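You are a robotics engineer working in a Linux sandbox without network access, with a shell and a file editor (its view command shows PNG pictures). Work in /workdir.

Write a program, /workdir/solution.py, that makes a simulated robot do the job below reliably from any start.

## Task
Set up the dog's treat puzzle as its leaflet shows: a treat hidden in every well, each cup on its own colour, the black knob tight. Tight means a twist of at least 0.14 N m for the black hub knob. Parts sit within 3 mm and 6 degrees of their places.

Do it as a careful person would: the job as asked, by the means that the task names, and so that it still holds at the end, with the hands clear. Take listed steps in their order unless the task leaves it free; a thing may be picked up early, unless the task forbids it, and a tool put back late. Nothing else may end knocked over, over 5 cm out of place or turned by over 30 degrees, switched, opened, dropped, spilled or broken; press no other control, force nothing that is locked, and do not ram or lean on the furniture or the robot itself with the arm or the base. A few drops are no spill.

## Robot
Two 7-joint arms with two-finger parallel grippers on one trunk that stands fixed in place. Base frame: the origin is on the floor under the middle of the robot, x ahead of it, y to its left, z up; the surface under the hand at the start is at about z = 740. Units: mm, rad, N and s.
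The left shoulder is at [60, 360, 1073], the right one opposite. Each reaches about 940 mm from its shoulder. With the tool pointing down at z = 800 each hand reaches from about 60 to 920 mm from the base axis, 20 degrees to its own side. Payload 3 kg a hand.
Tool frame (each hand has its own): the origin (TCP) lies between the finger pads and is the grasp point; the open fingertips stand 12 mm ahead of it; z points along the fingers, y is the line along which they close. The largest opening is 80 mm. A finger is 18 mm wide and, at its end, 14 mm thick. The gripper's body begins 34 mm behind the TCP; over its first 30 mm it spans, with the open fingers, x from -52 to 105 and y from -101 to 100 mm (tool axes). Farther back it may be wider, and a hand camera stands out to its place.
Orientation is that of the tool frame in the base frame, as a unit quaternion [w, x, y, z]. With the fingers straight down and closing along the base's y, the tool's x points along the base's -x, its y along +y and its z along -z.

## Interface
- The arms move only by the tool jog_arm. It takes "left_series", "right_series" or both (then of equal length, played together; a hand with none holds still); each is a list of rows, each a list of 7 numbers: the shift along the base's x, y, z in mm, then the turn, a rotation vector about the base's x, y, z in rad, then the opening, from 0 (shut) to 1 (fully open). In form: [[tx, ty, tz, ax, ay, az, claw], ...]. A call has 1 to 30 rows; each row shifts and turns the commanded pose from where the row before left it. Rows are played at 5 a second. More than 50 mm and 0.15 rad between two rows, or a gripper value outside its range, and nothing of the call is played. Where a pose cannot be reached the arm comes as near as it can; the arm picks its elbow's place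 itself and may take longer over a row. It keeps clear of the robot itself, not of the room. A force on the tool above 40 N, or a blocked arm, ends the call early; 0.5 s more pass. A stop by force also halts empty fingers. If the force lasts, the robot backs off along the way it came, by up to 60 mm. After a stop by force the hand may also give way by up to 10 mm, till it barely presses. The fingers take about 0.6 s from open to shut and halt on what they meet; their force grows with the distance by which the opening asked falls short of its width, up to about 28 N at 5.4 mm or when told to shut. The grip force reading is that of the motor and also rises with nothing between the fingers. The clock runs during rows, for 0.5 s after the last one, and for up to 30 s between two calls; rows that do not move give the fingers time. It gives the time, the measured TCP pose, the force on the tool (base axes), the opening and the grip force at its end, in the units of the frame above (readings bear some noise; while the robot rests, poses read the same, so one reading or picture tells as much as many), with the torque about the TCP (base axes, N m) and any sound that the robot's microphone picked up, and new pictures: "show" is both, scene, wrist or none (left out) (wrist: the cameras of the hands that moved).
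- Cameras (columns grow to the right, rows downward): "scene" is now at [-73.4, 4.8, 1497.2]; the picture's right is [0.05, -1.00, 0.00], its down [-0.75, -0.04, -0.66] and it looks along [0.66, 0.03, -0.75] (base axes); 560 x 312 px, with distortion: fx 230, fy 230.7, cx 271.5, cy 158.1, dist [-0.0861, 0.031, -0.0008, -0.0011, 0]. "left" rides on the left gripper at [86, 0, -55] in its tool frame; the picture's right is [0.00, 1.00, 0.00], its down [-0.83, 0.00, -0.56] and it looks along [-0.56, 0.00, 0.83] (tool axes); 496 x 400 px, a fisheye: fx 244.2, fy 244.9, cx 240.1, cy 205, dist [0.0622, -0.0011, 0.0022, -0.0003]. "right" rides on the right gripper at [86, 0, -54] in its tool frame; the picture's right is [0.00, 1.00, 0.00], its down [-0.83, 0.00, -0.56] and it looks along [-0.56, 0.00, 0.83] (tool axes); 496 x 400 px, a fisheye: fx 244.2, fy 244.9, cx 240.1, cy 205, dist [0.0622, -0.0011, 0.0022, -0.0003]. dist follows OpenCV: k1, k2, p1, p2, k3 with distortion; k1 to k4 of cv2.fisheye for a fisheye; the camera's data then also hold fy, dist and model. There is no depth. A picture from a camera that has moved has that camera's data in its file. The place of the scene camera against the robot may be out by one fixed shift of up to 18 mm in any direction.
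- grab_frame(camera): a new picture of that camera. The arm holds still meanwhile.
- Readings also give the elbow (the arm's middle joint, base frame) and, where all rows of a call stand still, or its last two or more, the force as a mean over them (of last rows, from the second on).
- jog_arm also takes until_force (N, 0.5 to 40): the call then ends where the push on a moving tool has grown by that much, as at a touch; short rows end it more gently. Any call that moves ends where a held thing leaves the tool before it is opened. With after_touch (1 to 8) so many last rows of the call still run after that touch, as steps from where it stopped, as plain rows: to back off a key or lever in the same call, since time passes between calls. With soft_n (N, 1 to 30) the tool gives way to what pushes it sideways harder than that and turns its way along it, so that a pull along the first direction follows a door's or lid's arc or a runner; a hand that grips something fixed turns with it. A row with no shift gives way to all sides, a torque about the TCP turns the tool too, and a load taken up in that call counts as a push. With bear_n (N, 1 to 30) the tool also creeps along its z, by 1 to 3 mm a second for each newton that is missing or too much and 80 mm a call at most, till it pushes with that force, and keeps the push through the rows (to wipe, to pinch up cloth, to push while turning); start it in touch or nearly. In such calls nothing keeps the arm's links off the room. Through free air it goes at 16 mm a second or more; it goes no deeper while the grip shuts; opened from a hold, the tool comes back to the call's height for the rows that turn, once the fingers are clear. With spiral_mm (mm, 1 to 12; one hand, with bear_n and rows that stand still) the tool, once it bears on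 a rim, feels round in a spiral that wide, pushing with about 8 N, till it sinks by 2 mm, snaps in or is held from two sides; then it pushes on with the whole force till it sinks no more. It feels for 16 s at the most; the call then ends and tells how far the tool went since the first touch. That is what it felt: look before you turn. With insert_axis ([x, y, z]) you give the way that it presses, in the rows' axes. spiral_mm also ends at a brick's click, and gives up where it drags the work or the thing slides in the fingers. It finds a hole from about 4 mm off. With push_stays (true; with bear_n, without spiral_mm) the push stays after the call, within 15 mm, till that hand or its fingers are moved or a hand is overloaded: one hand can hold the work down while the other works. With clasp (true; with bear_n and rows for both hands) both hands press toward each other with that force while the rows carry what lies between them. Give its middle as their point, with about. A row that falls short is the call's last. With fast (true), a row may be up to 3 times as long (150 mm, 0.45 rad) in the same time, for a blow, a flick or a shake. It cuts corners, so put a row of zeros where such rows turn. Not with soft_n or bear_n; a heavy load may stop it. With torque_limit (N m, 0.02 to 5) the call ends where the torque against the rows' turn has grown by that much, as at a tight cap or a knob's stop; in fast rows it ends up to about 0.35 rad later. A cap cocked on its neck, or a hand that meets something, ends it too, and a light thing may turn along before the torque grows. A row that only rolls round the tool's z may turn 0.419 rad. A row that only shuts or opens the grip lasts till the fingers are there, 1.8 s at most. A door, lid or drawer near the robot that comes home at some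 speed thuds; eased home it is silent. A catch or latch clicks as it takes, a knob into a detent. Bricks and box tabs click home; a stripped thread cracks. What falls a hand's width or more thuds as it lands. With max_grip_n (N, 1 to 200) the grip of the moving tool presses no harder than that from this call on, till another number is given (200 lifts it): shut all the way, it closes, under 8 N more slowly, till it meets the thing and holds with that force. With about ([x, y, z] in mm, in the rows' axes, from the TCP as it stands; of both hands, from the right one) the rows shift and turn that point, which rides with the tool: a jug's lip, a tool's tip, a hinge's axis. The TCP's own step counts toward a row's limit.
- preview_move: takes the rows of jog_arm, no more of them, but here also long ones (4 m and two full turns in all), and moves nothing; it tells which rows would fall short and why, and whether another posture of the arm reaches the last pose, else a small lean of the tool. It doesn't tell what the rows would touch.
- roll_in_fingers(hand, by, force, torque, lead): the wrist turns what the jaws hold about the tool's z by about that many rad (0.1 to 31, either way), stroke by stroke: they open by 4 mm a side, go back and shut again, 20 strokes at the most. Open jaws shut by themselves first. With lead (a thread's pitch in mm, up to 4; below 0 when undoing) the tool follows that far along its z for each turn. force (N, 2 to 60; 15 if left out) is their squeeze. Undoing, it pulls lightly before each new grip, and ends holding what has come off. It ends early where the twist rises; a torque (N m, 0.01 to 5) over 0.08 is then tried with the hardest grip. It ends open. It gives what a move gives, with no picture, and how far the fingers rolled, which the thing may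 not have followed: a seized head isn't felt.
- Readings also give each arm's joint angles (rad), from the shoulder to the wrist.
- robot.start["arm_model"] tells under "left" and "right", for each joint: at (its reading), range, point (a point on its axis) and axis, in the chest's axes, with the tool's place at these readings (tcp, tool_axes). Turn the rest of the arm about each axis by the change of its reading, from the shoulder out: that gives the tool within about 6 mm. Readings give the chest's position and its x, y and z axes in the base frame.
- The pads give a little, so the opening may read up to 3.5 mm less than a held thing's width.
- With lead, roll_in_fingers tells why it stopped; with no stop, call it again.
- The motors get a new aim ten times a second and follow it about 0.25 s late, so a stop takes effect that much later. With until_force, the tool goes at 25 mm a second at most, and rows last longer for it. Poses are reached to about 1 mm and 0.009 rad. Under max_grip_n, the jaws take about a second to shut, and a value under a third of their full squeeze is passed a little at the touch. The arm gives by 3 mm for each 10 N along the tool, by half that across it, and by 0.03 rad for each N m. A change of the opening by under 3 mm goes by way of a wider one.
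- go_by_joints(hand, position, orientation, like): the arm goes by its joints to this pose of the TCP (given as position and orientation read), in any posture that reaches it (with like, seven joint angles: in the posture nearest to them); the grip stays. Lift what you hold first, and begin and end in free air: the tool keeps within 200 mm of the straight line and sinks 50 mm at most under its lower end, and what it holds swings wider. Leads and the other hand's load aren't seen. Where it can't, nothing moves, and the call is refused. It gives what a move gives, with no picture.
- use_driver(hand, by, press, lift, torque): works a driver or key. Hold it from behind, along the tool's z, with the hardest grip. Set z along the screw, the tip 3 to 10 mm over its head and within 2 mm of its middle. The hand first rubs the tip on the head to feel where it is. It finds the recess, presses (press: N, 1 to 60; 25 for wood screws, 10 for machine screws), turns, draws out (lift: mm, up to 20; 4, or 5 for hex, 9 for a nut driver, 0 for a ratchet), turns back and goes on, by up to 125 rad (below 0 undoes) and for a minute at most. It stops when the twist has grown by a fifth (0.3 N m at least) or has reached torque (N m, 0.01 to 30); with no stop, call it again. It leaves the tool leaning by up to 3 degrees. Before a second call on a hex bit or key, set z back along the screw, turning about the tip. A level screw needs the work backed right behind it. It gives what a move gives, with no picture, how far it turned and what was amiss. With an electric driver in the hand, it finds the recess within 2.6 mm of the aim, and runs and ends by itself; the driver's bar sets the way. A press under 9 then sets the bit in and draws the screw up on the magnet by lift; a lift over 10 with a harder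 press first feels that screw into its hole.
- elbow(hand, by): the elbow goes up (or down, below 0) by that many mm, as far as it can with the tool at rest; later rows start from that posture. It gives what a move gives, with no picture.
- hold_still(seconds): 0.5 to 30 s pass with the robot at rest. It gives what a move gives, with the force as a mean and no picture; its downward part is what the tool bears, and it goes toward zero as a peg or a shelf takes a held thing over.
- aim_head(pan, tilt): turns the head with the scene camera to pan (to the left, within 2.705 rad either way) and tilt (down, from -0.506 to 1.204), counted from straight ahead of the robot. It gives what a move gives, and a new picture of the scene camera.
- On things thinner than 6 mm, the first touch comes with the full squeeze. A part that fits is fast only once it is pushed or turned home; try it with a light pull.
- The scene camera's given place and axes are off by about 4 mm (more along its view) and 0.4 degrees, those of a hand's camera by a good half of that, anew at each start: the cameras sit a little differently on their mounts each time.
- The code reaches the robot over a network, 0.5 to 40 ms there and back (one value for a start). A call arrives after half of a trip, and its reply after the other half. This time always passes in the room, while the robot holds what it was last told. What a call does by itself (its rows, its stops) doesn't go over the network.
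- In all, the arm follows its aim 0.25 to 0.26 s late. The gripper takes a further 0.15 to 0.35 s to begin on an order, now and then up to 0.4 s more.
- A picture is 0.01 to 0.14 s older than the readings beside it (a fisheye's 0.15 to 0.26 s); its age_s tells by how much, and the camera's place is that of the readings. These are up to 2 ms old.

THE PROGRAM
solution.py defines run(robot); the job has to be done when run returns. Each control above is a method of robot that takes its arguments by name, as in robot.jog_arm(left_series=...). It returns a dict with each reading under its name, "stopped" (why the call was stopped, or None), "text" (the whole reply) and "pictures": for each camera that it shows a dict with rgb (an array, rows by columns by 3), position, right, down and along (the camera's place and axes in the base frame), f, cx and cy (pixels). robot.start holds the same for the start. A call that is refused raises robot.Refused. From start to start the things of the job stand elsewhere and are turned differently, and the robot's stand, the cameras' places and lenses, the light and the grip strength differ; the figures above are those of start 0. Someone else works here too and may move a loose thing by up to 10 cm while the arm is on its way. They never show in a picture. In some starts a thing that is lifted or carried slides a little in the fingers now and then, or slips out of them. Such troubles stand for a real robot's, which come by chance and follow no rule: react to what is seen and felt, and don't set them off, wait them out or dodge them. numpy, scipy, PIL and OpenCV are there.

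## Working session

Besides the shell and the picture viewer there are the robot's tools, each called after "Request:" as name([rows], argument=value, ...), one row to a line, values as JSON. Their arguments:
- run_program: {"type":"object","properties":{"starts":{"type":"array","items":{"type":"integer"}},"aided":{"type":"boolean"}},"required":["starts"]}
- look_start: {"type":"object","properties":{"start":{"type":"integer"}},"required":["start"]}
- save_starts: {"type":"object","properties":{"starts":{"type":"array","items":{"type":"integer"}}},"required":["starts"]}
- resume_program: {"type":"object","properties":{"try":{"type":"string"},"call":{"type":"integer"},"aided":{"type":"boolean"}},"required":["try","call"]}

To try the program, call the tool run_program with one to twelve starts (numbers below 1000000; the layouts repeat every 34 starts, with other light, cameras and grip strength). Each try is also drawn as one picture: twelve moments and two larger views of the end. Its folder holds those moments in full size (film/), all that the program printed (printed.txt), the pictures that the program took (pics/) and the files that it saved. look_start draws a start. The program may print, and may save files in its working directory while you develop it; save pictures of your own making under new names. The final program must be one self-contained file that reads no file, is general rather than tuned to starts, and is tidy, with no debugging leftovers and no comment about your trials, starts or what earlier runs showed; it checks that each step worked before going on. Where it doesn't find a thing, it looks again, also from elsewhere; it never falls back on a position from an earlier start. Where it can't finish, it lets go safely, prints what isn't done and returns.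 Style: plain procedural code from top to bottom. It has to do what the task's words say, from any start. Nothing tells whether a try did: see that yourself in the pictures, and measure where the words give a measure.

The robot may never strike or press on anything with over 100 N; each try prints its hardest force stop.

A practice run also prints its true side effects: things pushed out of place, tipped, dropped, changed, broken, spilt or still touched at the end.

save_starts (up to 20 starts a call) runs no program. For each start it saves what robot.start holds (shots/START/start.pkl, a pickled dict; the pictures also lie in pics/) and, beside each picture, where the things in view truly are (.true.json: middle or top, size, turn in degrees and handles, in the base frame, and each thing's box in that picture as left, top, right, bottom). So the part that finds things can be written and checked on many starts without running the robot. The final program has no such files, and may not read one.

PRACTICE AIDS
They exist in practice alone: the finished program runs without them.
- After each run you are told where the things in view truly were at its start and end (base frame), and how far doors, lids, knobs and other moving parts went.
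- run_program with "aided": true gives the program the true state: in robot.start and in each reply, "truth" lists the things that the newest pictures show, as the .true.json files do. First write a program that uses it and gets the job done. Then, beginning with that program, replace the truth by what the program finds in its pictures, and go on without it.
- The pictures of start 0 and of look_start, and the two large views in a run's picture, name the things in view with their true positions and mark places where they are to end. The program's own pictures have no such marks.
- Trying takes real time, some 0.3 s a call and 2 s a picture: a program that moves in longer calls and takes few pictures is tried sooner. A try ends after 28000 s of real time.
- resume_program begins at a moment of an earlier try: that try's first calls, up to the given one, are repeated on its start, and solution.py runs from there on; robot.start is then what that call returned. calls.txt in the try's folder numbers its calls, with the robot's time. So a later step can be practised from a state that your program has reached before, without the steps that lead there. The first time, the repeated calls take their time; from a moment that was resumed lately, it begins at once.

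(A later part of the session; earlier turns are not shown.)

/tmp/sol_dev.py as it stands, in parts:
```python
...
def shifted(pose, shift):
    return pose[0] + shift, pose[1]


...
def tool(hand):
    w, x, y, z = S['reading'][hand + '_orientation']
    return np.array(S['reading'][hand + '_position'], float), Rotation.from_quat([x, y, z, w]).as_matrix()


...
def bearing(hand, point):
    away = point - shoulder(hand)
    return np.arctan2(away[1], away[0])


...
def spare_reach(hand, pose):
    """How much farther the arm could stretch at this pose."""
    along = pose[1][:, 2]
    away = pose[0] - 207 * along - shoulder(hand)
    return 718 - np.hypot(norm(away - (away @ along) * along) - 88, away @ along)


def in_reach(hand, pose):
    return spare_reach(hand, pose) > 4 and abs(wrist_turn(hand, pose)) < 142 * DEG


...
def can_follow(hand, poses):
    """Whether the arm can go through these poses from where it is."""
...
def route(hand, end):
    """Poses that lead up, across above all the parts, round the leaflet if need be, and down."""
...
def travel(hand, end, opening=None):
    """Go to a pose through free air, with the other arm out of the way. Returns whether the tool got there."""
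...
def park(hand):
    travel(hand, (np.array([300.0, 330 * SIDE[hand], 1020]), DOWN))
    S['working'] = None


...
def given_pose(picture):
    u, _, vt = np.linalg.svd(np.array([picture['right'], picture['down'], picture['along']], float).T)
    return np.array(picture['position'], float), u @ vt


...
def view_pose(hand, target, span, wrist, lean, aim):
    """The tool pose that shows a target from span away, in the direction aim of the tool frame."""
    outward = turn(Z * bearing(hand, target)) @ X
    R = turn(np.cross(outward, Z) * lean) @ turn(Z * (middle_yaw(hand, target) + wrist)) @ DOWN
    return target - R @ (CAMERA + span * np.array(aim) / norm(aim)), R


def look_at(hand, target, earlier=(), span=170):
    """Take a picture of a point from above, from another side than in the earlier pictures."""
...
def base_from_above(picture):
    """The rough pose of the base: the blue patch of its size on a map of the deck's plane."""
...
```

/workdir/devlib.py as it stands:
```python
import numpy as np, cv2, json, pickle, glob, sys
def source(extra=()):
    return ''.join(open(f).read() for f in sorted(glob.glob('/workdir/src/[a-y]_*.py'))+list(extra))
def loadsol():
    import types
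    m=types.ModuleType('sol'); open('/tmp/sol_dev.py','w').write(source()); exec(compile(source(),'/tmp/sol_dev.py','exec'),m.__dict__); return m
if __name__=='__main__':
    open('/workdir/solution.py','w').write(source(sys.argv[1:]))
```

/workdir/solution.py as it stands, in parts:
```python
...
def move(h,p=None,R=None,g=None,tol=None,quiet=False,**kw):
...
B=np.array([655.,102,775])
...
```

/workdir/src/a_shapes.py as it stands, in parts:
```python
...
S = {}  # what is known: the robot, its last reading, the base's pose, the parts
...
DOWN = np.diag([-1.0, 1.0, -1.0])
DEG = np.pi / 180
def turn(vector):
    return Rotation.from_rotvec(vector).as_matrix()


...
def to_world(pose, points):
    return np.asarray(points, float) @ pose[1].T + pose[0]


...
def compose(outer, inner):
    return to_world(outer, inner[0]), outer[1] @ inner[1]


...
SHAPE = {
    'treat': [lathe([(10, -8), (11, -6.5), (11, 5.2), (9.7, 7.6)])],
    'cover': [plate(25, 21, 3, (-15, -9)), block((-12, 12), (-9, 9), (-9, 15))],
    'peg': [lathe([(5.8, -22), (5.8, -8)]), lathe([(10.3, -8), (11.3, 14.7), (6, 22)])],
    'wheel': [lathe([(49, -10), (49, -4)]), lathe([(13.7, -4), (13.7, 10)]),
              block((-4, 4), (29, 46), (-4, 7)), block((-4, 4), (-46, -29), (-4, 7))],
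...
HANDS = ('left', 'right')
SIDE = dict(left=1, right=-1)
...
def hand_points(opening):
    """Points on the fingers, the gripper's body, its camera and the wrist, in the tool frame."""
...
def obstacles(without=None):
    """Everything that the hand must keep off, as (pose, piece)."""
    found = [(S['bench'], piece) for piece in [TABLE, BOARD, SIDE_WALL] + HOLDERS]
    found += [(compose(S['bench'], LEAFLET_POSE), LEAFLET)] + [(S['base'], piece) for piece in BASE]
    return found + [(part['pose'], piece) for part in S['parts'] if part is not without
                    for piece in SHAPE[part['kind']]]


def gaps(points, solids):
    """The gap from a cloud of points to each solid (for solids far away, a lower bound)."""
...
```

View /workdir/view/a.png

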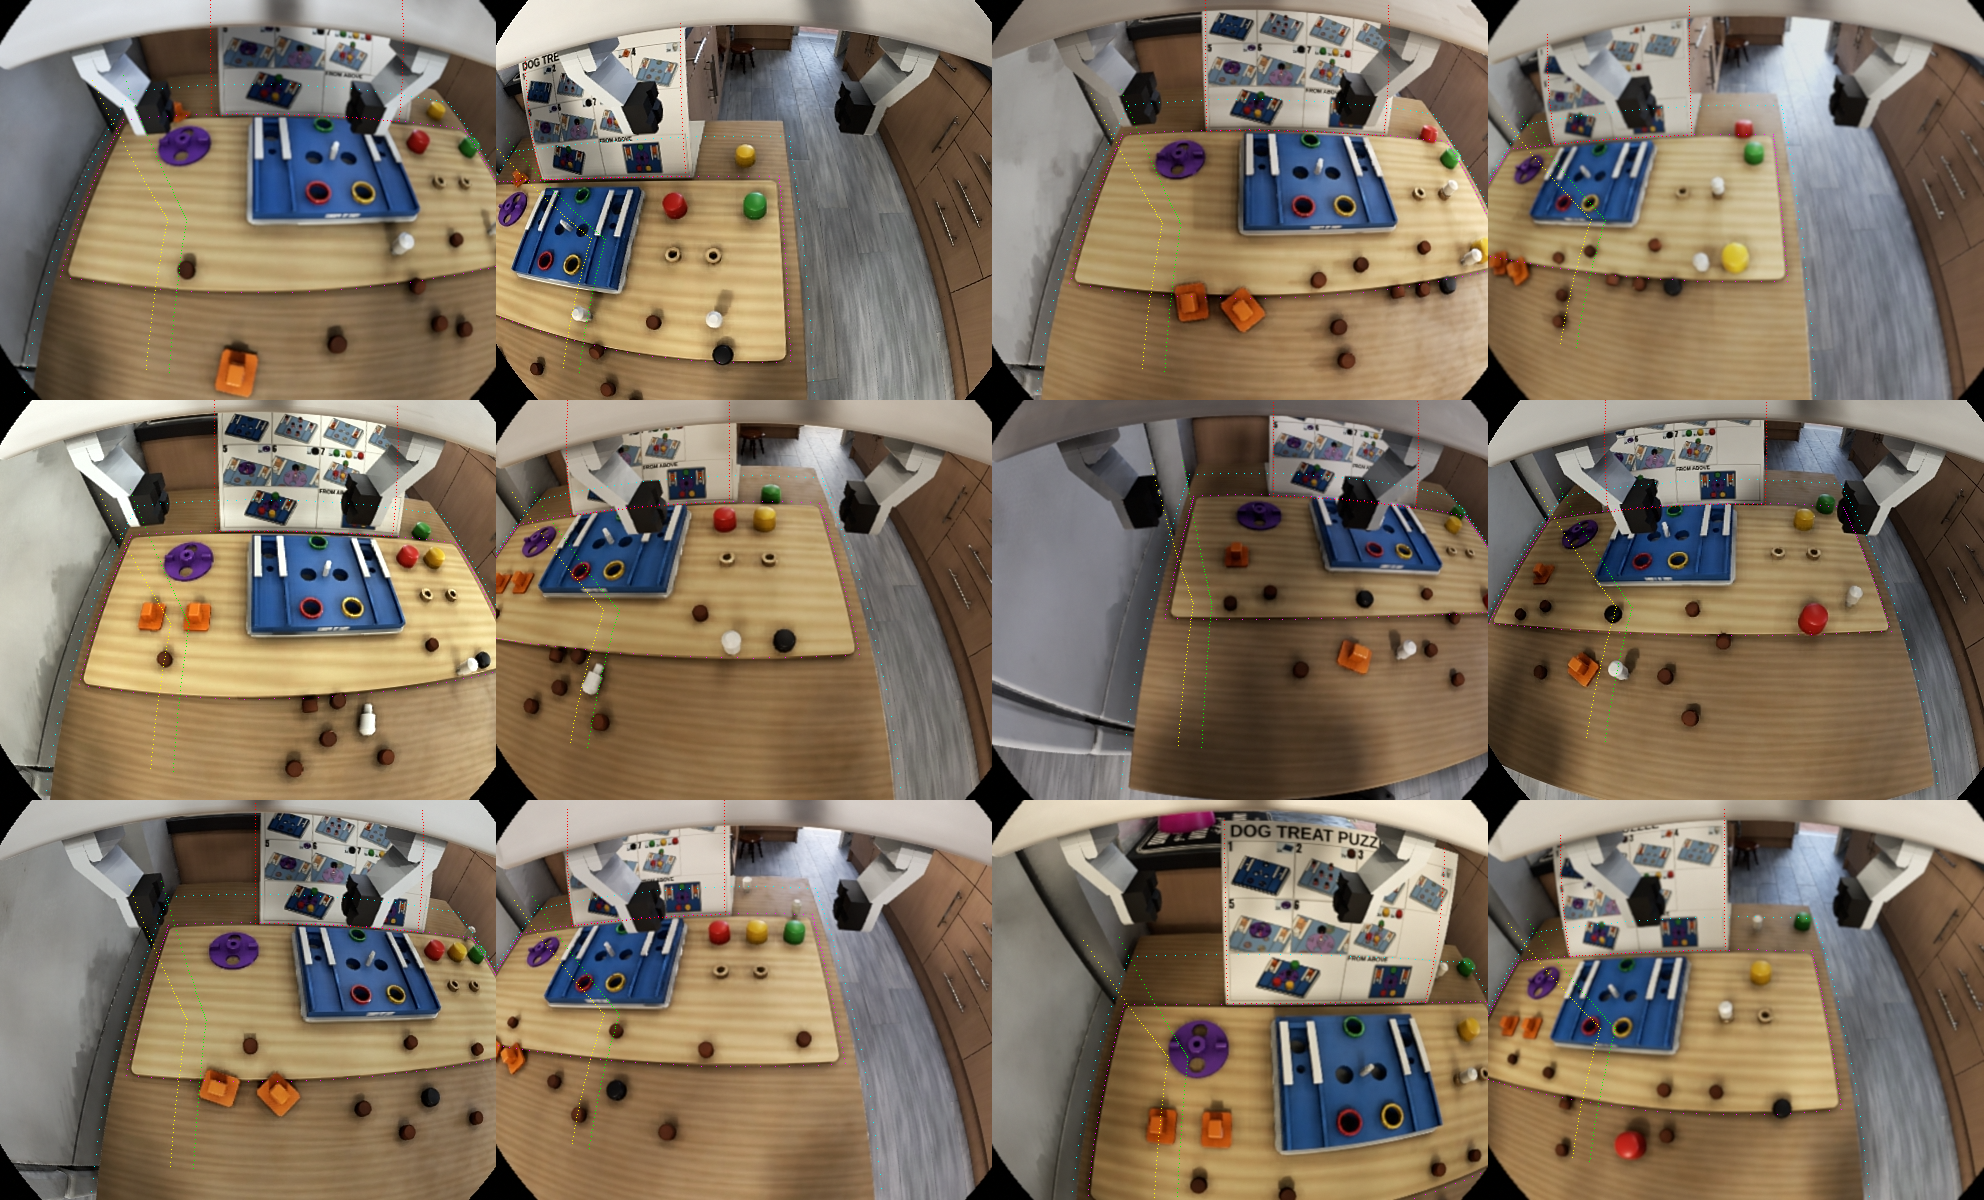

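```bash
cd /workdir; sed -i 's/^TABLE = block.*/TABLE = block((-455, 310), (-430, 430), (-100, TABLE_Z))/; s/^BOARD = block.*/BOARD = block((-200, 140), (-400, 400), (TABLE_Z, BOARD_Z))/; s/^LEAFLET = block.*/LEAFLET = block((0, 315), (-211, 211), (-250, 0))/' src/a_shapes.py
cat > src/z_gather.py <<'E'

import pickle, time, json
LOG=[]
def keep(tag,p,extra=None):
    if p is None: print('no view',tag); return
    q={k:v for k,v in p.items()}; q['tag']=tag; q['extra']=extra; q['truth']=S.get('truth'); q['joints']=S['reading'][p['hand']+'_joint angles']; LOG.append(q)
def look(hand):
    r=S['robot'].grab_frame(camera=hand); picture=dict(r['pictures'][hand])
    T=r.get('truth'); S['truth']=T['things'] if isinstance(T,dict) else T
    picture.update(hand=hand, tool=tool(hand), opening=S['reading'][hand + '_grip_width'])
    picture['pose'] = compose(given_pose(picture), S['mount'][hand])
    return picture
def kind_of(name):
    w=name.split(); return w[0] if w[-1]=='cup' else w[-1]
def run(robot):
    t0=time.time()
    S.update(robot=robot,reading=robot.start,opening=dict(left=80,right=80),held=dict(left=None,right=None),working=None,parts=[],mount={h:(np.zeros(3),np.eye(3)) for h in HANDS})
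    p=dict(robot.start['pictures']['left']); p['pose']=given_pose(p); S['base']=S['bench']=base_from_above(p); B=S['base'][0]
    T=robot.start['truth']; T=T['things'] if isinstance(T,dict) else T
    things=[]
    def add(T):
        for t in T:
            if kind_of(t['name']) in SHAPE and not any(u['name']==t['name'] and norm(np.subtract(u['centre'],t['centre']))<5 for u in things): things.append(t)
    add(T); park('right')
    for hand in HANDS:
        s=SIDE[hand]
        for wrist,lean,span,aim in ((45*s,0,260,.45),(100*s,0,190,.6),(20*s,.4,210,.4),(-20*s,0,180,.5),(-80*s,0,190,.6),(-130*s,.3,200,.5)):
            pose=view_pose(hand,B,span,wrist*DEG,lean,(-aim,0,1))
            ok=in_reach(hand,pose) and gaps(to_world(pose,hand_points(60)),obstacles()).min()>22 and can_follow(hand,route(hand,pose))
            if ok: ok=travel(hand,pose,60); keep('cal',look(hand))
            print(hand,'cal',wrist,ok,round(spare_reach(hand,pose)),S['reading']['time'],S['reading'][hand+'_joint angles'])
        for x in (30,-140,-310):
            pose=(B+[x,200*s,200],DOWN); ok=travel(hand,pose,60); keep('survey',look(hand)); add(S['truth']); print(hand,'survey',x,ok,S['reading']['time'])
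        mine=[t for t in things if (t['centre'][1]-B[1])*s>0]
        treats=sorted([t for t in mine if 'treat' in t['name']],key=lambda t:-t['tilt'])[:2]
        for t in sorted(treats+[t for t in mine if 'treat' not in t['name']],key=lambda t:t['centre'][0]):
            c=np.array(t['centre'],float); a=look_at(hand,c); keep('close',a,t); b=look_at(hand,c,[a] if a else []); keep('close',b,t)
            if kind_of(t['name']) in('peg','cover','knob'):
                pose=(np.array([c[0],c[1],max(812,c[2]+55)]),turn(Z*bearing(hand,c))@DOWN)
                if in_reach(hand,pose) and gaps(to_world(pose,hand_points(45)),obstacles()).min()>20: travel(hand,pose,45); keep('close',look(hand),t)
            print(hand,t['name'],t['centre'],S['reading']['time'],S['reading'][hand+'_joint angles'],S['reading']['stopped'])
    if abs(B[1]-152)<20:
        park('right')
        for yaw,zs in ((0,(930,1000)),(90,(950,)),(180,(950,))):
            move('right',(np.array([480.,-80,950]),turn(Z*yaw*DEG)@DOWN))
            for z in zs:
                move('left',(np.array([480.,170,z]),turn(-X*.8)@turn(-Z*90*DEG)@DOWN),rest=2); keep('hand',look('left'),tool('right'))
    pickle.dump(LOG,open('log.pkl','wb')); print('pictures',len(LOG),'real',time.time()-t0)
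E
python3 devlib.py src/z_gather.py; python3 - <<'E'
import sys; sys.path.insert(0,'/workdir')
import solution as s, numpy as np, time
s.S.update(parts=[],base=(np.array([705.,2,775]),np.eye(3)),bench=(np.array([705.,2,775]),np.eye(3)),opening=dict(left=80,right=80),held=dict(left=None,right=None),reading={'right_position':[400,-300,1000],'right_orientation':[0,0,1,0],'right_grip_width':60})
class R:
    Refused=Exception
    def preview_move(self,**k): return dict(text='ok')
    def jog_arm(self,**k): print(len(k['right_series'])); return dict(s.S['reading'],stopped=None)
s.S['robot']=R(); s.S['working']=None; s.look=lambda h:None
t=time.time(); s.look_at('right',np.array([950.,-260,760])); print(time.time()-t, len(s.hand_points(40)))
E
```

```text
28
0.28700685501098633 501
```

Request:
run_program(starts=[69,82,101,77], aided=true)

```text
start 69: the program ran to its end; ended at 130 s after 140 calls; force stops 0; side effects: none; picture: runs/010_start69/film.png
truly, at the start (base frame, mm): liver treat middle [447.0, 147.0, 751.0], turned 89.0 degrees; liver treat middle [515.0, 32.0, 757.0], turned -85.0 degrees; liver treat middle [470.0, 282.0, 757.0], turned -35.0 degrees; liver treat middle [417.0, -7.0, 748.0], turned 125.0 degrees; liver treat middle [471.0, 40.0, 757.0], turned -13.0 degrees; liver treat middle [371.0, -64.0, 748.0], turned 57.0 degrees; liver treat middle [483.0, -190.0, 757.0], turned -132.0 degrees; red hiding cup middle [720.0, -203.0, 766.0], turned -90.0 degrees; yellow hiding cup middle [720.0, -278.0, 766.0], turned -90.0 degrees; green hiding cup middle [390.0, -207.0, 757.0], turned -55.0 degrees; orange sliding cover middle [402.0, 80.0, 755.0], turned -135.0 degrees; white locking peg middle [783.0, -266.0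, 771.0], turned 117.0 degrees; orange sliding cover middle [585.0, 297.0, 764.0], turned -90.0 degrees; white locking peg middle [782.0, -323.0, 760.0], turned -129.0 degrees; purple spinner wheel middle [710.0, 252.0, 759.0], turned -90.0 degrees; black hub knob middle [462.0, -128.0, 757.0], turned -167.0 degrees
truly, at the end (base frame, mm): liver treat middle [447.0, 147.0, 751.0], turned 89.0 degrees; liver treat middle [515.0, 32.0, 757.0], turned -85.0 degrees; liver treat middle [470.0, 282.0, 757.0], turned -35.0 degrees; liver treat middle [417.0, -7.0, 748.0], turned 125.0 degrees; liver treat middle [471.0, 40.0, 757.0], turned -13.0 degrees; liver treat middle [371.0, -64.0, 748.0], turned 57.0 degrees; liver treat middle [483.0, -190.0, 757.0], turned -132.0 degrees; red hiding cup middle [720.0, -203.0, 766.0], turned -90.0 degrees; yellow hiding cup middle [720.0, -278.0, 766.0], turned -90.0 degrees; green hiding cup middle [390.0, -207.0, 757.0], turned -55.0 degrees; orange sliding cover middle [402.0, 80.0, 755.0], turned -135.0 degrees; white locking peg middle [783.0, -266.0, 771.0], turned 117.0 degrees; orange sliding cover middle [585.0, 297.0, 764.0], turned -90.0 degrees; white locking peg middle [782.0, -323.0, 760.0], turned -129.0 degrees; purple spinner wheel middle [710.0, 252.0, 759.0], turned -90.0 degrees; black hub knob middle [462.0, -128.0, 757.0], turned -167.0 degrees
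5 True 122 5.4 [0.358, 0.511, 0.211, 1.658, -0.126, 0.984, 0.079]
left cal 100 True 115 8.0 [0.518, 0.651, 0.038, 1.623, -0.031, 0.869, 0.99]
left cal 20 True 230 11.3 [0.257, 0.424, 0.26, 2.112, -0.342, 0.232, -0.185]
left cal -20 True 106 13.9 [0.19, 0.733, 0.435, 1.566, -0.361, 0.929, -0.927]
left cal -80 True 101 16.6 [0.042, 0.796, 0.607, 1.536, -0.511, 0.967, -1.918]
left cal -130 True 199 19.2 [-0.178, 0.634, 0.735, 1.946, -0.794, 0.52, -2.531]
left survey 30 True 26.6
left survey -140 True 28.6
left survey -310 True 30.6
left orange sliding cover [402.0, 80.0, 755.0] 36.6 [0.188, 0.276, 0.433, 2.571, -0.367, 0.337, 0.265] None
left liver treat [447.0, 147.0, 751.0] 40.2 [-0.077, 0.323, 0.421, 2.395, -0.29, 0.468, -0.311] None
left liver treat [515.0, 32.0, 757.0] 43.8 [0.091, 0.644, 0.506, 1.873, -0.447, 0.744, -0.56] None
left orange sliding cover [585.0, 297.0, 764.0] 51.7 [-0.12, 0.401, 0.222, 2.285, -0.202, 0.473, 0.145] None
left purple spinner wheel [710.0, 252.0, 759.0] 55.4 [0.129, 0.791, 0.154, 1.496, -0.143, 0.873, 0.552] None
right cal -45 True 119 63.8 [0.339, 0.525, 0.241, 1.644, -0.141, 0.99, 0.079]
right cal -100 True 112 66.5 [0.508, 0.66, 0.061, 1.602, -0.051, 0.887, 1.004]
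right cal -20 True 227 69.7 [0.253, 0.431, 0.272, 2.101, -0.37, 0.236, -0.155]
right cal 20 True 103 72.4 [0.187, 0.75, 0.454, 1.545, -0.379, 0.939, -0.916]
right cal 80 True 98 75.0 [0.047, 0.812, 0.621, 1.517, -0.532, 0.984, -1.911]
right cal 130 True 196 77.7 [-0.176, 0.644, 0.744, 1.934, -0.82, 0.529, -2.515]
right survey 30 True 85.1
right survey -140 True 87.1
right survey -310 True 89.1
right liver treat [371.0, -64.0, 748.0] 94.2 [0.07, 0.251, 0.475, 2.529, -0.3, 0.398, 0.045] None
right green hiding cup [390.0, -207.0, 757.0] 98.0 [-0.145, 0.127, 0.403, 2.658, -0.141, 0.374, -0.435] None
right liver treat [417.0, -7.0, 748.0] 103.3 [0.192, 0.524, 0.513, 2.114, -0.445, 0.609, -0.546] None
right black hub knob [462.0, -128.0, 757.0] 110.7 [0.145, 0.304, 0.333, 2.506, -0.281, 0.361, 0.209] None
right red hiding cup [720.0, -203.0, 766.0] 116.1 [-0.047, 0.853, 0.26, 1.389, -0.244, 0.93, -0.356] None
right yellow hiding cup [720.0, -278.0, 766.0] 119.5 [-0.157, 0.883, 0.314, 1.349, -0.3, 0.962, -0.684] None
right white locking peg [782.0, -323.0, 760.0] 124.6 [-0.066, 0.864, 0.147, 1.443, -0.147, 0.845, 0.079] None
right white locking peg [783.0, -266.0, 771.0] 129.9 [-0.014, 0.869, 0.187, 1.408, -0.19, 0.874, 0.098] None
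pictures 49 real 216.11178874969482

start 82: the program ran to its end; ended at 126 s after 137 calls; force stops 0; side effects: none; picture: runs/010_start82/film.png
truly, at the start (base frame, mm): liver treat middle [561.0, 250.0, 757.0], turned 85.0 degrees; liver treat middle [856.0, 312.0, 751.0], turned 90.0 degrees; liver treat middle [554.0, 44.0, 757.0], turned 65.0 degrees; liver treat middle [428.0, 166.0, 748.0], turned -39.0 degrees; liver treat middle [547.0, -215.0, 757.0], turned -62.0 degrees; liver treat middle [467.0, 84.0, 748.0], turned -156.0 degrees; liver treat middle [562.0, -38.0, 757.0], turned 176.0 degrees; red hiding cup middle [424.0, -67.0, 757.0], turned -42.0 degrees; yellow hiding cup middle [770.0, -228.0, 766.0], turned -90.0 degrees; green hiding cup middle [850.0, -320.0, 763.0], turned 68.0 degrees; orange sliding cover middle [488.0, 221.0, 760.0], turned -24.0 degrees; white locking peg middle [523.0, -256.0, 771.0], turned -94.0 degrees; orange sliding cover middle [503.0, 322.0, 762.0], turned 150.0 degrees; white locking peg middle [871.0, -210.0, 751.0], turned 94.0 degrees; purple spinner wheel middle [760.0, 302.0, 759.0], turned -90.0 degrees; black hub knob middle [500.0, -70.0, 754.0], turned -69.0 degrees
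truly, at the end (base frame, mm): liver treat middle [561.0, 250.0, 757.0], turned 85.0 degrees; liver treat middle [856.0, 312.0, 751.0], turned 90.0 degrees; liver treat middle [554.0, 44.0, 757.0], turned 65.0 degrees; liver treat middle [428.0, 166.0, 748.0], turned -39.0 degrees; liver treat middle [547.0, -215.0, 757.0], turned -62.0 degrees; liver treat middle [467.0, 84.0, 748.0], turned -156.0 degrees; liver treat middle [562.0, -38.0, 757.0], turned 176.0 degrees; red hiding cup middle [424.0, -67.0, 757.0], turned -42.0 degrees; yellow hiding cup middle [770.0, -228.0, 766.0], turned -90.0 degrees; green hiding cup middle [910.0, -262.0, 757.0], turned 70.0 degrees; orange sliding cover middle [488.0, 221.0, 760.0], turned -24.0 degrees; white locking peg middle [523.0, -256.0, 771.0], turned -94.0 degrees; orange sliding cover middle [503.0, 322.0, 762.0], turned 150.0 degrees; white locking peg middle [871.0, -210.0, 751.0], turned 94.0 degrees; purple spinner wheel middle [760.0, 302.0, 759.0], turned -90.0 degrees; black hub knob middle [500.0, -70.0, 754.0], turned -69.0 degrees
rue 108 6.3 [0.244, 0.565, 0.239, 1.581, -0.148, 1.018, 0.086]
left cal 100 True 101 8.9 [0.41, 0.686, 0.058, 1.559, -0.052, 0.897, 1.005]
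left cal 20 True 216 12.1 [0.159, 0.459, 0.267, 2.059, -0.379, 0.251, -0.155]
left cal -20 True 92 14.7 [0.094, 0.773, 0.449, 1.499, -0.379, 0.958, -0.925]
left cal -80 True 88 17.2 [-0.026, 0.848, 0.607, 1.447, -0.532, 1.014, -1.92]
left cal -130 True 185 19.8 [-0.278, 0.679, 0.757, 1.888, -0.831, 0.562, -2.524]
left survey 30 True 26.0
left survey -140 True 27.9
left survey -310 True 29.9
left orange sliding cover [488.0, 221.0, 760.0] 36.0 [-0.087, 0.274, 0.349, 2.552, -0.279, 0.335, 0.202] None
left orange sliding cover [503.0, 322.0, 762.0] 41.7 [-0.227, 0.26, 0.272, 2.567, -0.236, 0.325, 0.173] None
left liver treat [561.0, 250.0, 757.0] 45.3 [-0.272, 0.449, 0.368, 2.152, -0.272, 0.59, -0.318] None
left purple spinner wheel [760.0, 302.0, 759.0] 48.7 [0.024, 0.859, 0.22, 1.388, -0.209, 0.922, 0.208] None
left liver treat [856.0, 312.0, 751.0] 53.4 [-0.115, 1.173, 0.337, 0.85, -0.342, 1.161, -1.084] None
right cal -45 True 55 62.5 [0.403, 0.747, 0.25, 1.267, -0.185, 1.154, 0.087]
right cal -100 True 47 65.1 [0.541, 0.887, 0.068, 1.211, -0.07, 1.04, 1.009]
right cal -20 True 162 68.3 [0.291, 0.59, 0.295, 1.834, -0.387, 0.363, -0.168]
right cal 20 True 38 70.9 [0.309, 0.974, 0.44, 1.136, -0.401, 1.11, -0.956]
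right cal 80 True 33 73.5 [0.227, 1.038, 0.576, 1.07, -0.534, 1.168, -1.981]
right cal 130 True 131 76.0 [-0.051, 0.817, 0.733, 1.653, -0.827, 0.654, -2.578]
right survey 30 True 83.3
right survey -140 True 85.3
right survey -310 True 87.2
right red hiding cup [424.0, -67.0, 757.0] 91.4 [0.487, 0.379, 0.251, 2.251, -0.171, 0.529, 0.981] None
right black hub knob [500.0, -70.0, 754.0] 96.5 [0.255, 0.419, 0.302, 2.286, -0.274, 0.469, 0.194] None
right white locking peg [523.0, -256.0, 771.0] 102.5 [-0.049, 0.279, 0.244, 2.468, -0.164, 0.405, 0.117] None
right liver treat [547.0, -215.0, 757.0] 105.9 [0.182, 0.415, 0.208, 2.175, -0.159, 0.565, 0.613] None
right liver treat [554.0, 44.0, 757.0] 109.8 [0.562, 0.791, 0.215, 1.506, -0.199, 0.867, 0.944] None
right yellow hiding cup [770.0, -228.0, 766.0] 115.7 [-0.024, 0.798, 0.127, 1.468, -0.119, 0.885, 0.347] None
right green hiding cup [850.0, -320.0, 763.0] 120.6 [-0.133, 1.101, 0.316, 0.946, -0.311, 1.134, -1.086] None
right white locking peg [871.0, -210.0, 751.0] 125.7 [-0.054, 1.094, 0.538, 0.997, -0.522, 1.168, -2.108] None
pictures 48 real 216.47427201271057

start 101: the program ran to its end; ended at 127 s after 139 calls; force stops 0; side effects: none; picture: runs/010_start101/film.png
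truly, at the start (base frame, mm): liver treat middle [459.0, 6.0, 748.0], turned -66.0 degrees; liver treat middle [554.0, -98.0, 757.0], turned 60.0 degrees; liver treat middle [558.0, 167.0, 757.0], turned -68.0 degrees; liver treat middle [415.0, -60.0, 748.0], turned 114.0 degrees; liver treat middle [544.0, -394.0, 757.0], turned -145.0 degrees; liver treat middle [410.0, -205.0, 748.0], turned 29.0 degrees; liver treat middle [528.0, -251.0, 757.0], turned -61.0 degrees; red hiding cup middle [770.0, -253.0, 766.0], turned -90.0 degrees; yellow hiding cup middle [770.0, -328.0, 766.0], turned -90.0 degrees; green hiding cup middle [770.0, -403.0, 766.0], turned -90.0 degrees; orange sliding cover middle [486.0, 128.0, 760.0], turned -47.0 degrees; white locking peg middle [953.0, -307.0, 762.0], turned 78.0 degrees; orange sliding cover middle [494.0, 210.0, 761.0], turned -17.0 degrees; white locking peg middle [838.0, -414.0, 771.0], turned -65.0 degrees; purple spinner wheel middle [760.0, 202.0, 759.0], turned -90.0 degrees; black hub knob middle [461.0, -117.0, 749.0], turned 101.0 degrees
truly, at the end (base frame, mm): liver treat middle [459.0, 6.0, 748.0], turned -66.0 degrees; liver treat middle [554.0, -98.0, 757.0], turned 60.0 degrees; liver treat middle [558.0, 167.0, 757.0], turned -68.0 degrees; liver treat middle [415.0, -60.0, 748.0], turned 114.0 degrees; liver treat middle [544.0, -394.0, 757.0], turned -145.0 degrees; liver treat middle [410.0, -205.0, 748.0], turned 29.0 degrees; liver treat middle [528.0, -251.0, 757.0], turned -61.0 degrees; red hiding cup middle [770.0, -253.0, 766.0], turned -90.0 degrees; yellow hiding cup middle [770.0, -328.0, 766.0], turned -90.0 degrees; green hiding cup middle [770.0, -403.0, 766.0], turned -90.0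 degrees; orange sliding cover middle [486.0, 128.0, 760.0], turned -47.0 degrees; white locking peg middle [953.0, -307.0, 762.0], turned 78.0 degrees; orange sliding cover middle [494.0, 210.0, 761.0], turned -17.0 degrees; white locking peg middle [838.0, -414.0, 771.0], turned -65.0 degrees; purple spinner wheel middle [760.0, 202.0, 759.0], turned -90.0 degrees; black hub knob middle [461.0, -117.0, 749.0], turned 101.0 degrees
eft cal 45 True 56 4.4 [0.405, 0.747, 0.225, 1.272, -0.169, 1.145, 0.086]
left cal 100 True 48 6.9 [0.541, 0.883, 0.056, 1.211, -0.049, 1.049, 0.991]
left cal 20 True 163 10.1 [0.295, 0.586, 0.274, 1.843, -0.374, 0.346, -0.18]
left cal -20 True 39 12.7 [0.304, 0.97, 0.428, 1.134, -0.382, 1.117, -0.962]
left cal -80 True 35 15.2 [0.22, 1.033, 0.565, 1.079, -0.524, 1.161, -1.986]
left cal -130 True 132 17.8 [-0.061, 0.794, 0.723, 1.677, -0.813, 0.641, -2.574]
left survey 30 True 25.1
left survey -140 True 27.1
left survey -310 True 29.0
left liver treat [459.0, 6.0, 748.0] 33.9 [0.56, 0.536, 0.23, 2.0, -0.195, 0.628, 0.979] None
left orange sliding cover [486.0, 128.0, 760.0] 41.2 [0.152, 0.349, 0.307, 2.429, -0.258, 0.393, 0.185] None
left orange sliding cover [494.0, 210.0, 761.0] 46.4 [0.068, 0.276, 0.23, 2.527, -0.201, 0.349, 0.148] None
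left liver treat [558.0, 167.0, 757.0] 49.9 [-0.033, 0.49, 0.297, 2.063, -0.232, 0.625, -0.347] None
left purple spinner wheel [760.0, 202.0, 759.0] 53.1 [0.033, 1.129, 0.272, 0.901, -0.264, 1.145, -0.737] None
right cal -45 True 103 58.6 [0.244, 0.586, 0.251, 1.548, -0.159, 1.031, 0.091]
right cal -100 True 95 61.1 [0.41, 0.703, 0.068, 1.524, -0.061, 0.915, 1.009]
right cal -20 True 210 64.3 [0.155, 0.471, 0.283, 2.039, -0.38, 0.264, -0.157]
right cal 20 True 86 66.9 [0.108, 0.796, 0.452, 1.461, -0.391, 0.972, -0.92]
right cal 80 True 82 69.4 [-0.01, 0.873, 0.611, 1.4, -0.534, 1.044, -1.925]
right cal 130 True 179 72.0 [-0.269, 0.702, 0.766, 1.864, -0.843, 0.565, -2.524]
right survey 30 True 79.2
right survey -140 True 81.2
right survey -310 True 83.1
right liver treat [415.0, -60.0, 748.0] 88.2 [0.033, 0.33, 0.471, 2.409, -0.342, 0.457, 0.089] None
right black hub knob [461.0, -117.0, 749.0] 94.1 [0.098, 0.337, 0.394, 2.48, -0.356, 0.372, 0.264] None
right liver treat [554.0, -98.0, 757.0] 97.5 [0.253, 0.552, 0.34, 1.977, -0.291, 0.653, 0.686] None
right red hiding cup [770.0, -253.0, 766.0] 102.5 [-0.119, 0.901, 0.237, 1.292, -0.227, 0.981, 0.016] None
right yellow hiding cup [770.0, -328.0, 766.0] 107.0 [-0.237, 0.969, 0.3, 1.185, -0.295, 1.031, -0.344] None
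right green hiding cup [770.0, -403.0, 766.0] 110.3 [-0.293, 1.073, 0.33, 0.997, -0.318, 1.119, -0.71] None
right white locking peg [838.0, -414.0, 771.0] 115.3 [-0.178, 1.103, 0.194, 0.983, -0.187, 1.073, 0.068] None
right white locking peg [953.0, -307.0, 762.0] 127.1 [-0.433, 1.169, 0.639, 1.159, -0.806, 0.688, -2.475] None
pictures 48 real 216.56579542160034

start 77: the program ran to its end; ended at 145 s after 133 calls; force stops 0; side effects: none; picture: runs/010_start77/film.png
truly, at the start (base frame, mm): liver treat middle [595.0, 101.0, 757.0], turned 61.0 degrees; liver treat middle [461.0, 140.0, 748.0], turned 90.0 degrees; liver treat middle [576.0, 171.0, 757.0], turned 92.0 degrees; liver treat middle [545.0, -7.0, 748.0], turned 41.0 degrees; liver treat middle [508.0, 146.0, 748.0], turned -5.0 degrees; liver treat middle [547.0, 44.0, 751.0], turned -90.0 degrees; liver treat middle [614.0, -27.0, 757.0], turned -58.0 degrees; red hiding cup middle [903.0, -182.0, 763.0], turned 73.0 degrees; yellow hiding cup middle [592.0, -167.0, 766.0], turned -92.0 degrees; green hiding cup middle [820.0, -203.0, 766.0], turned -90.0 degrees; orange sliding cover middle [537.0, 278.0, 760.0], turned -52.0 degrees; white locking peg middle [579.0, -115.0, 771.0], turned -105.0 degrees; orange sliding cover middle [545.0, 349.0, 761.0], turned -80.0 degrees; white locking peg middle [725.0, -133.0, 771.0], turned -90.0 degrees; purple spinner wheel middle [810.0, 402.0, 759.0], turned -90.0 degrees; black hub knob middle [545.0, -65.0, 749.0], turned 119.0 degrees
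truly, at the end (base frame, mm): liver treat middle [595.0, 101.0, 757.0], turned 61.0 degrees; liver treat middle [461.0, 140.0, 748.0], turned 90.0 degrees; liver treat middle [576.0, 171.0, 757.0], turned 92.0 degrees; liver treat middle [545.0, -7.0, 748.0], turned 41.0 degrees; liver treat middle [508.0, 146.0, 748.0], turned -5.0 degrees; liver treat middle [547.0, 44.0, 751.0], turned -90.0 degrees; liver treat middle [614.0, -27.0, 757.0], turned -58.0 degrees; red hiding cup middle [903.0, -182.0, 763.0], turned 73.0 degrees; yellow hiding cup middle [592.0, -167.0, 766.0], turned -92.0 degrees; green hiding cup middle [820.0, -203.0, 766.0], turned -90.0 degrees; orange sliding cover middle [537.0, 278.0, 760.0], turned -52.0 degrees; white locking peg middle [579.0, -115.0, 771.0], turned -105.0 degrees; orange sliding cover middle [545.0, 349.0, 761.0], turned -80.0 degrees; white locking peg middle [725.0, -133.0, 771.0], turned -90.0 degrees; black hub knob middle [545.0, -65.0, 749.0], turned 119.0 degrees; birch puzzle board middle [725.0, 152.0, 750.0], turned -90.0 degrees
left cal 45 True 100 6.4 [0.164, 0.583, 0.145, 1.545, -0.099, 1.021, 0.054]
left cal 100 True 93 9.0 [0.314, 0.705, -0.021, 1.518, 0.021, 0.909, 0.963]
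left cal 20 True 208 12.3 [0.08, 0.468, 0.194, 2.037, -0.295, 0.251, -0.209]
left cal -20 True 84 14.9 [0.01, 0.791, 0.37, 1.442, -0.325, 0.969, -0.958]
left cal -80 True 79 17.5 [-0.127, 0.843, 0.536, 1.412, -0.471, 1.014, -1.95]
left cal -130 True 177 20.1 [-0.354, 0.66, 0.674, 1.862, -0.733, 0.546, -2.592]
left survey 30 True 26.4
left survey -140 True 28.3
left survey -310 True 30.3
left orange sliding cover [537.0, 278.0, 760.0] 36.2 [-0.063, 0.321, 0.206, 2.447, -0.157, 0.387, 0.108] None
left orange sliding cover [545.0, 349.0, 761.0] 41.5 [-0.133, 0.312, 0.14, 2.445, -0.099, 0.391, 0.068] None
left liver treat [576.0, 171.0, 757.0] 45.9 [-0.07, 0.529, 0.323, 2.005, -0.271, 0.646, -0.314] None
left purple spinner wheel [810.0, 402.0, 759.0] 51.0 [-0.023, 1.045, 0.108, 1.03, -0.106, 1.075, 0.141] None
right cal -45 False -43 51.0 [0.136, -1.037, -0.012, 3.012, -0.012, 1.164, 0.136]
right cal -100 False -52 51.0 [0.136, -1.037, -0.012, 3.012, -0.012, 1.164, 0.136]
right cal -20 True 63 61.0 [0.532, 0.867, 0.159, 1.325, -0.201, 0.565, -0.325]
right cal 20 False -61 61.0 [0.532, 0.867, 0.159, 1.325, -0.201, 0.565, -0.325]
right cal 80 False -65 61.0 [0.532, 0.867, 0.159, 1.325, -0.201, 0.565, -0.325]
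right cal 130 True 32 66.0 [0.295, 1.079, 0.593, 1.066, -0.651, 0.853, -2.793]
right survey 30 True 73.5
right survey -140 True 75.5
right survey -310 True 77.5
right black hub knob [545.0, -65.0, 749.0] 85.5 [0.328, 0.499, 0.204, 2.145, -0.202, 0.508, 0.14] None
right liver treat [547.0, 44.0, 751.0] 89.6 [0.333, 0.745, 0.311, 1.641, -0.284, 0.799, -0.323] None
right white locking peg [579.0, -115.0, 771.0] 96.0 [0.253, 0.473, 0.18, 2.129, -0.157, 0.545, 0.105] None
right yellow hiding cup [592.0, -167.0, 766.0] 99.6 [0.051, 0.532, 0.202, 1.943, -0.164, 0.686, -0.391] None
right liver treat [595.0, 101.0, 757.0] 105.1 [0.471, 1.091, 0.344, 0.995, -0.337, 1.112, -0.71] None
right white locking peg [725.0, -133.0, 771.0] 112.9 [0.239, 0.791, 0.112, 1.538, -0.122, 0.82, 0.073] None
right green hiding cup [820.0, -203.0, 766.0] 118.5 [-0.009, 1.028, 0.326, 1.077, -0.319, 1.08, -1.457] None
right red hiding cup [903.0, -182.0, 763.0] 123.4 [-0.052, 1.173, 0.457, 0.981, -0.567, 0.738, -2.522] None
pictures 47 real 230.06463956832886
```

```bash
cd /workdir; ls runs; ls runs/*start77
```

```text
003_start4
004_start0
005_start0
006_start0
007_start0
008_start0
009_start0
009_start34
010_start101
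010_start69
010_start77
010_start82
calls.txt
film
film.png
log.pkl
pics
printed.txt
solution.py
```

```bash
cd /workdir; python3 - <<'E'
s=open('src/z_gather.py').read()
s=s.replace("            ok=in_reach(hand,pose) and gaps","            pose=shifted(pose,-turn(Z*bearing(hand,B))@X*max(0,20-spare_reach(hand,pose)))\n            ok=in_reach(hand,pose) and gaps")
s=s.replace("LOG=[]","LOG=[]\nF=open('log.txt','w')\ndef print(*a): F.write(' '.join(map(str,a))+'\\n'); F.flush()")
s=s.replace("if abs(B[1]-152)<20:","if False:")
open('src/z_gather.py','w').write(s)
E
python3 devlib.py src/z_gather.py; mkdir -p data; for i in 69 82 101 77; do cp runs/010_start$i/log.pkl data/g$i.pkl; done; ls -la data
```

```text
total 112232
drwxr-xr-x  2 agent agent     4096 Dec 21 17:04 .
drwxr-xr-x 10 agent agent     4096 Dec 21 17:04 ..
-rw-r--r--  1 agent agent 28727499 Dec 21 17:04 g101.pkl
-rw-r--r--  1 agent agent 29325952 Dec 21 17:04 g69.pkl
-rw-r--r--  1 agent agent 28129534 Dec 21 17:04 g77.pkl
-rw-r--r--  1 agent agent 28727497 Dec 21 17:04 g82.pkl
```

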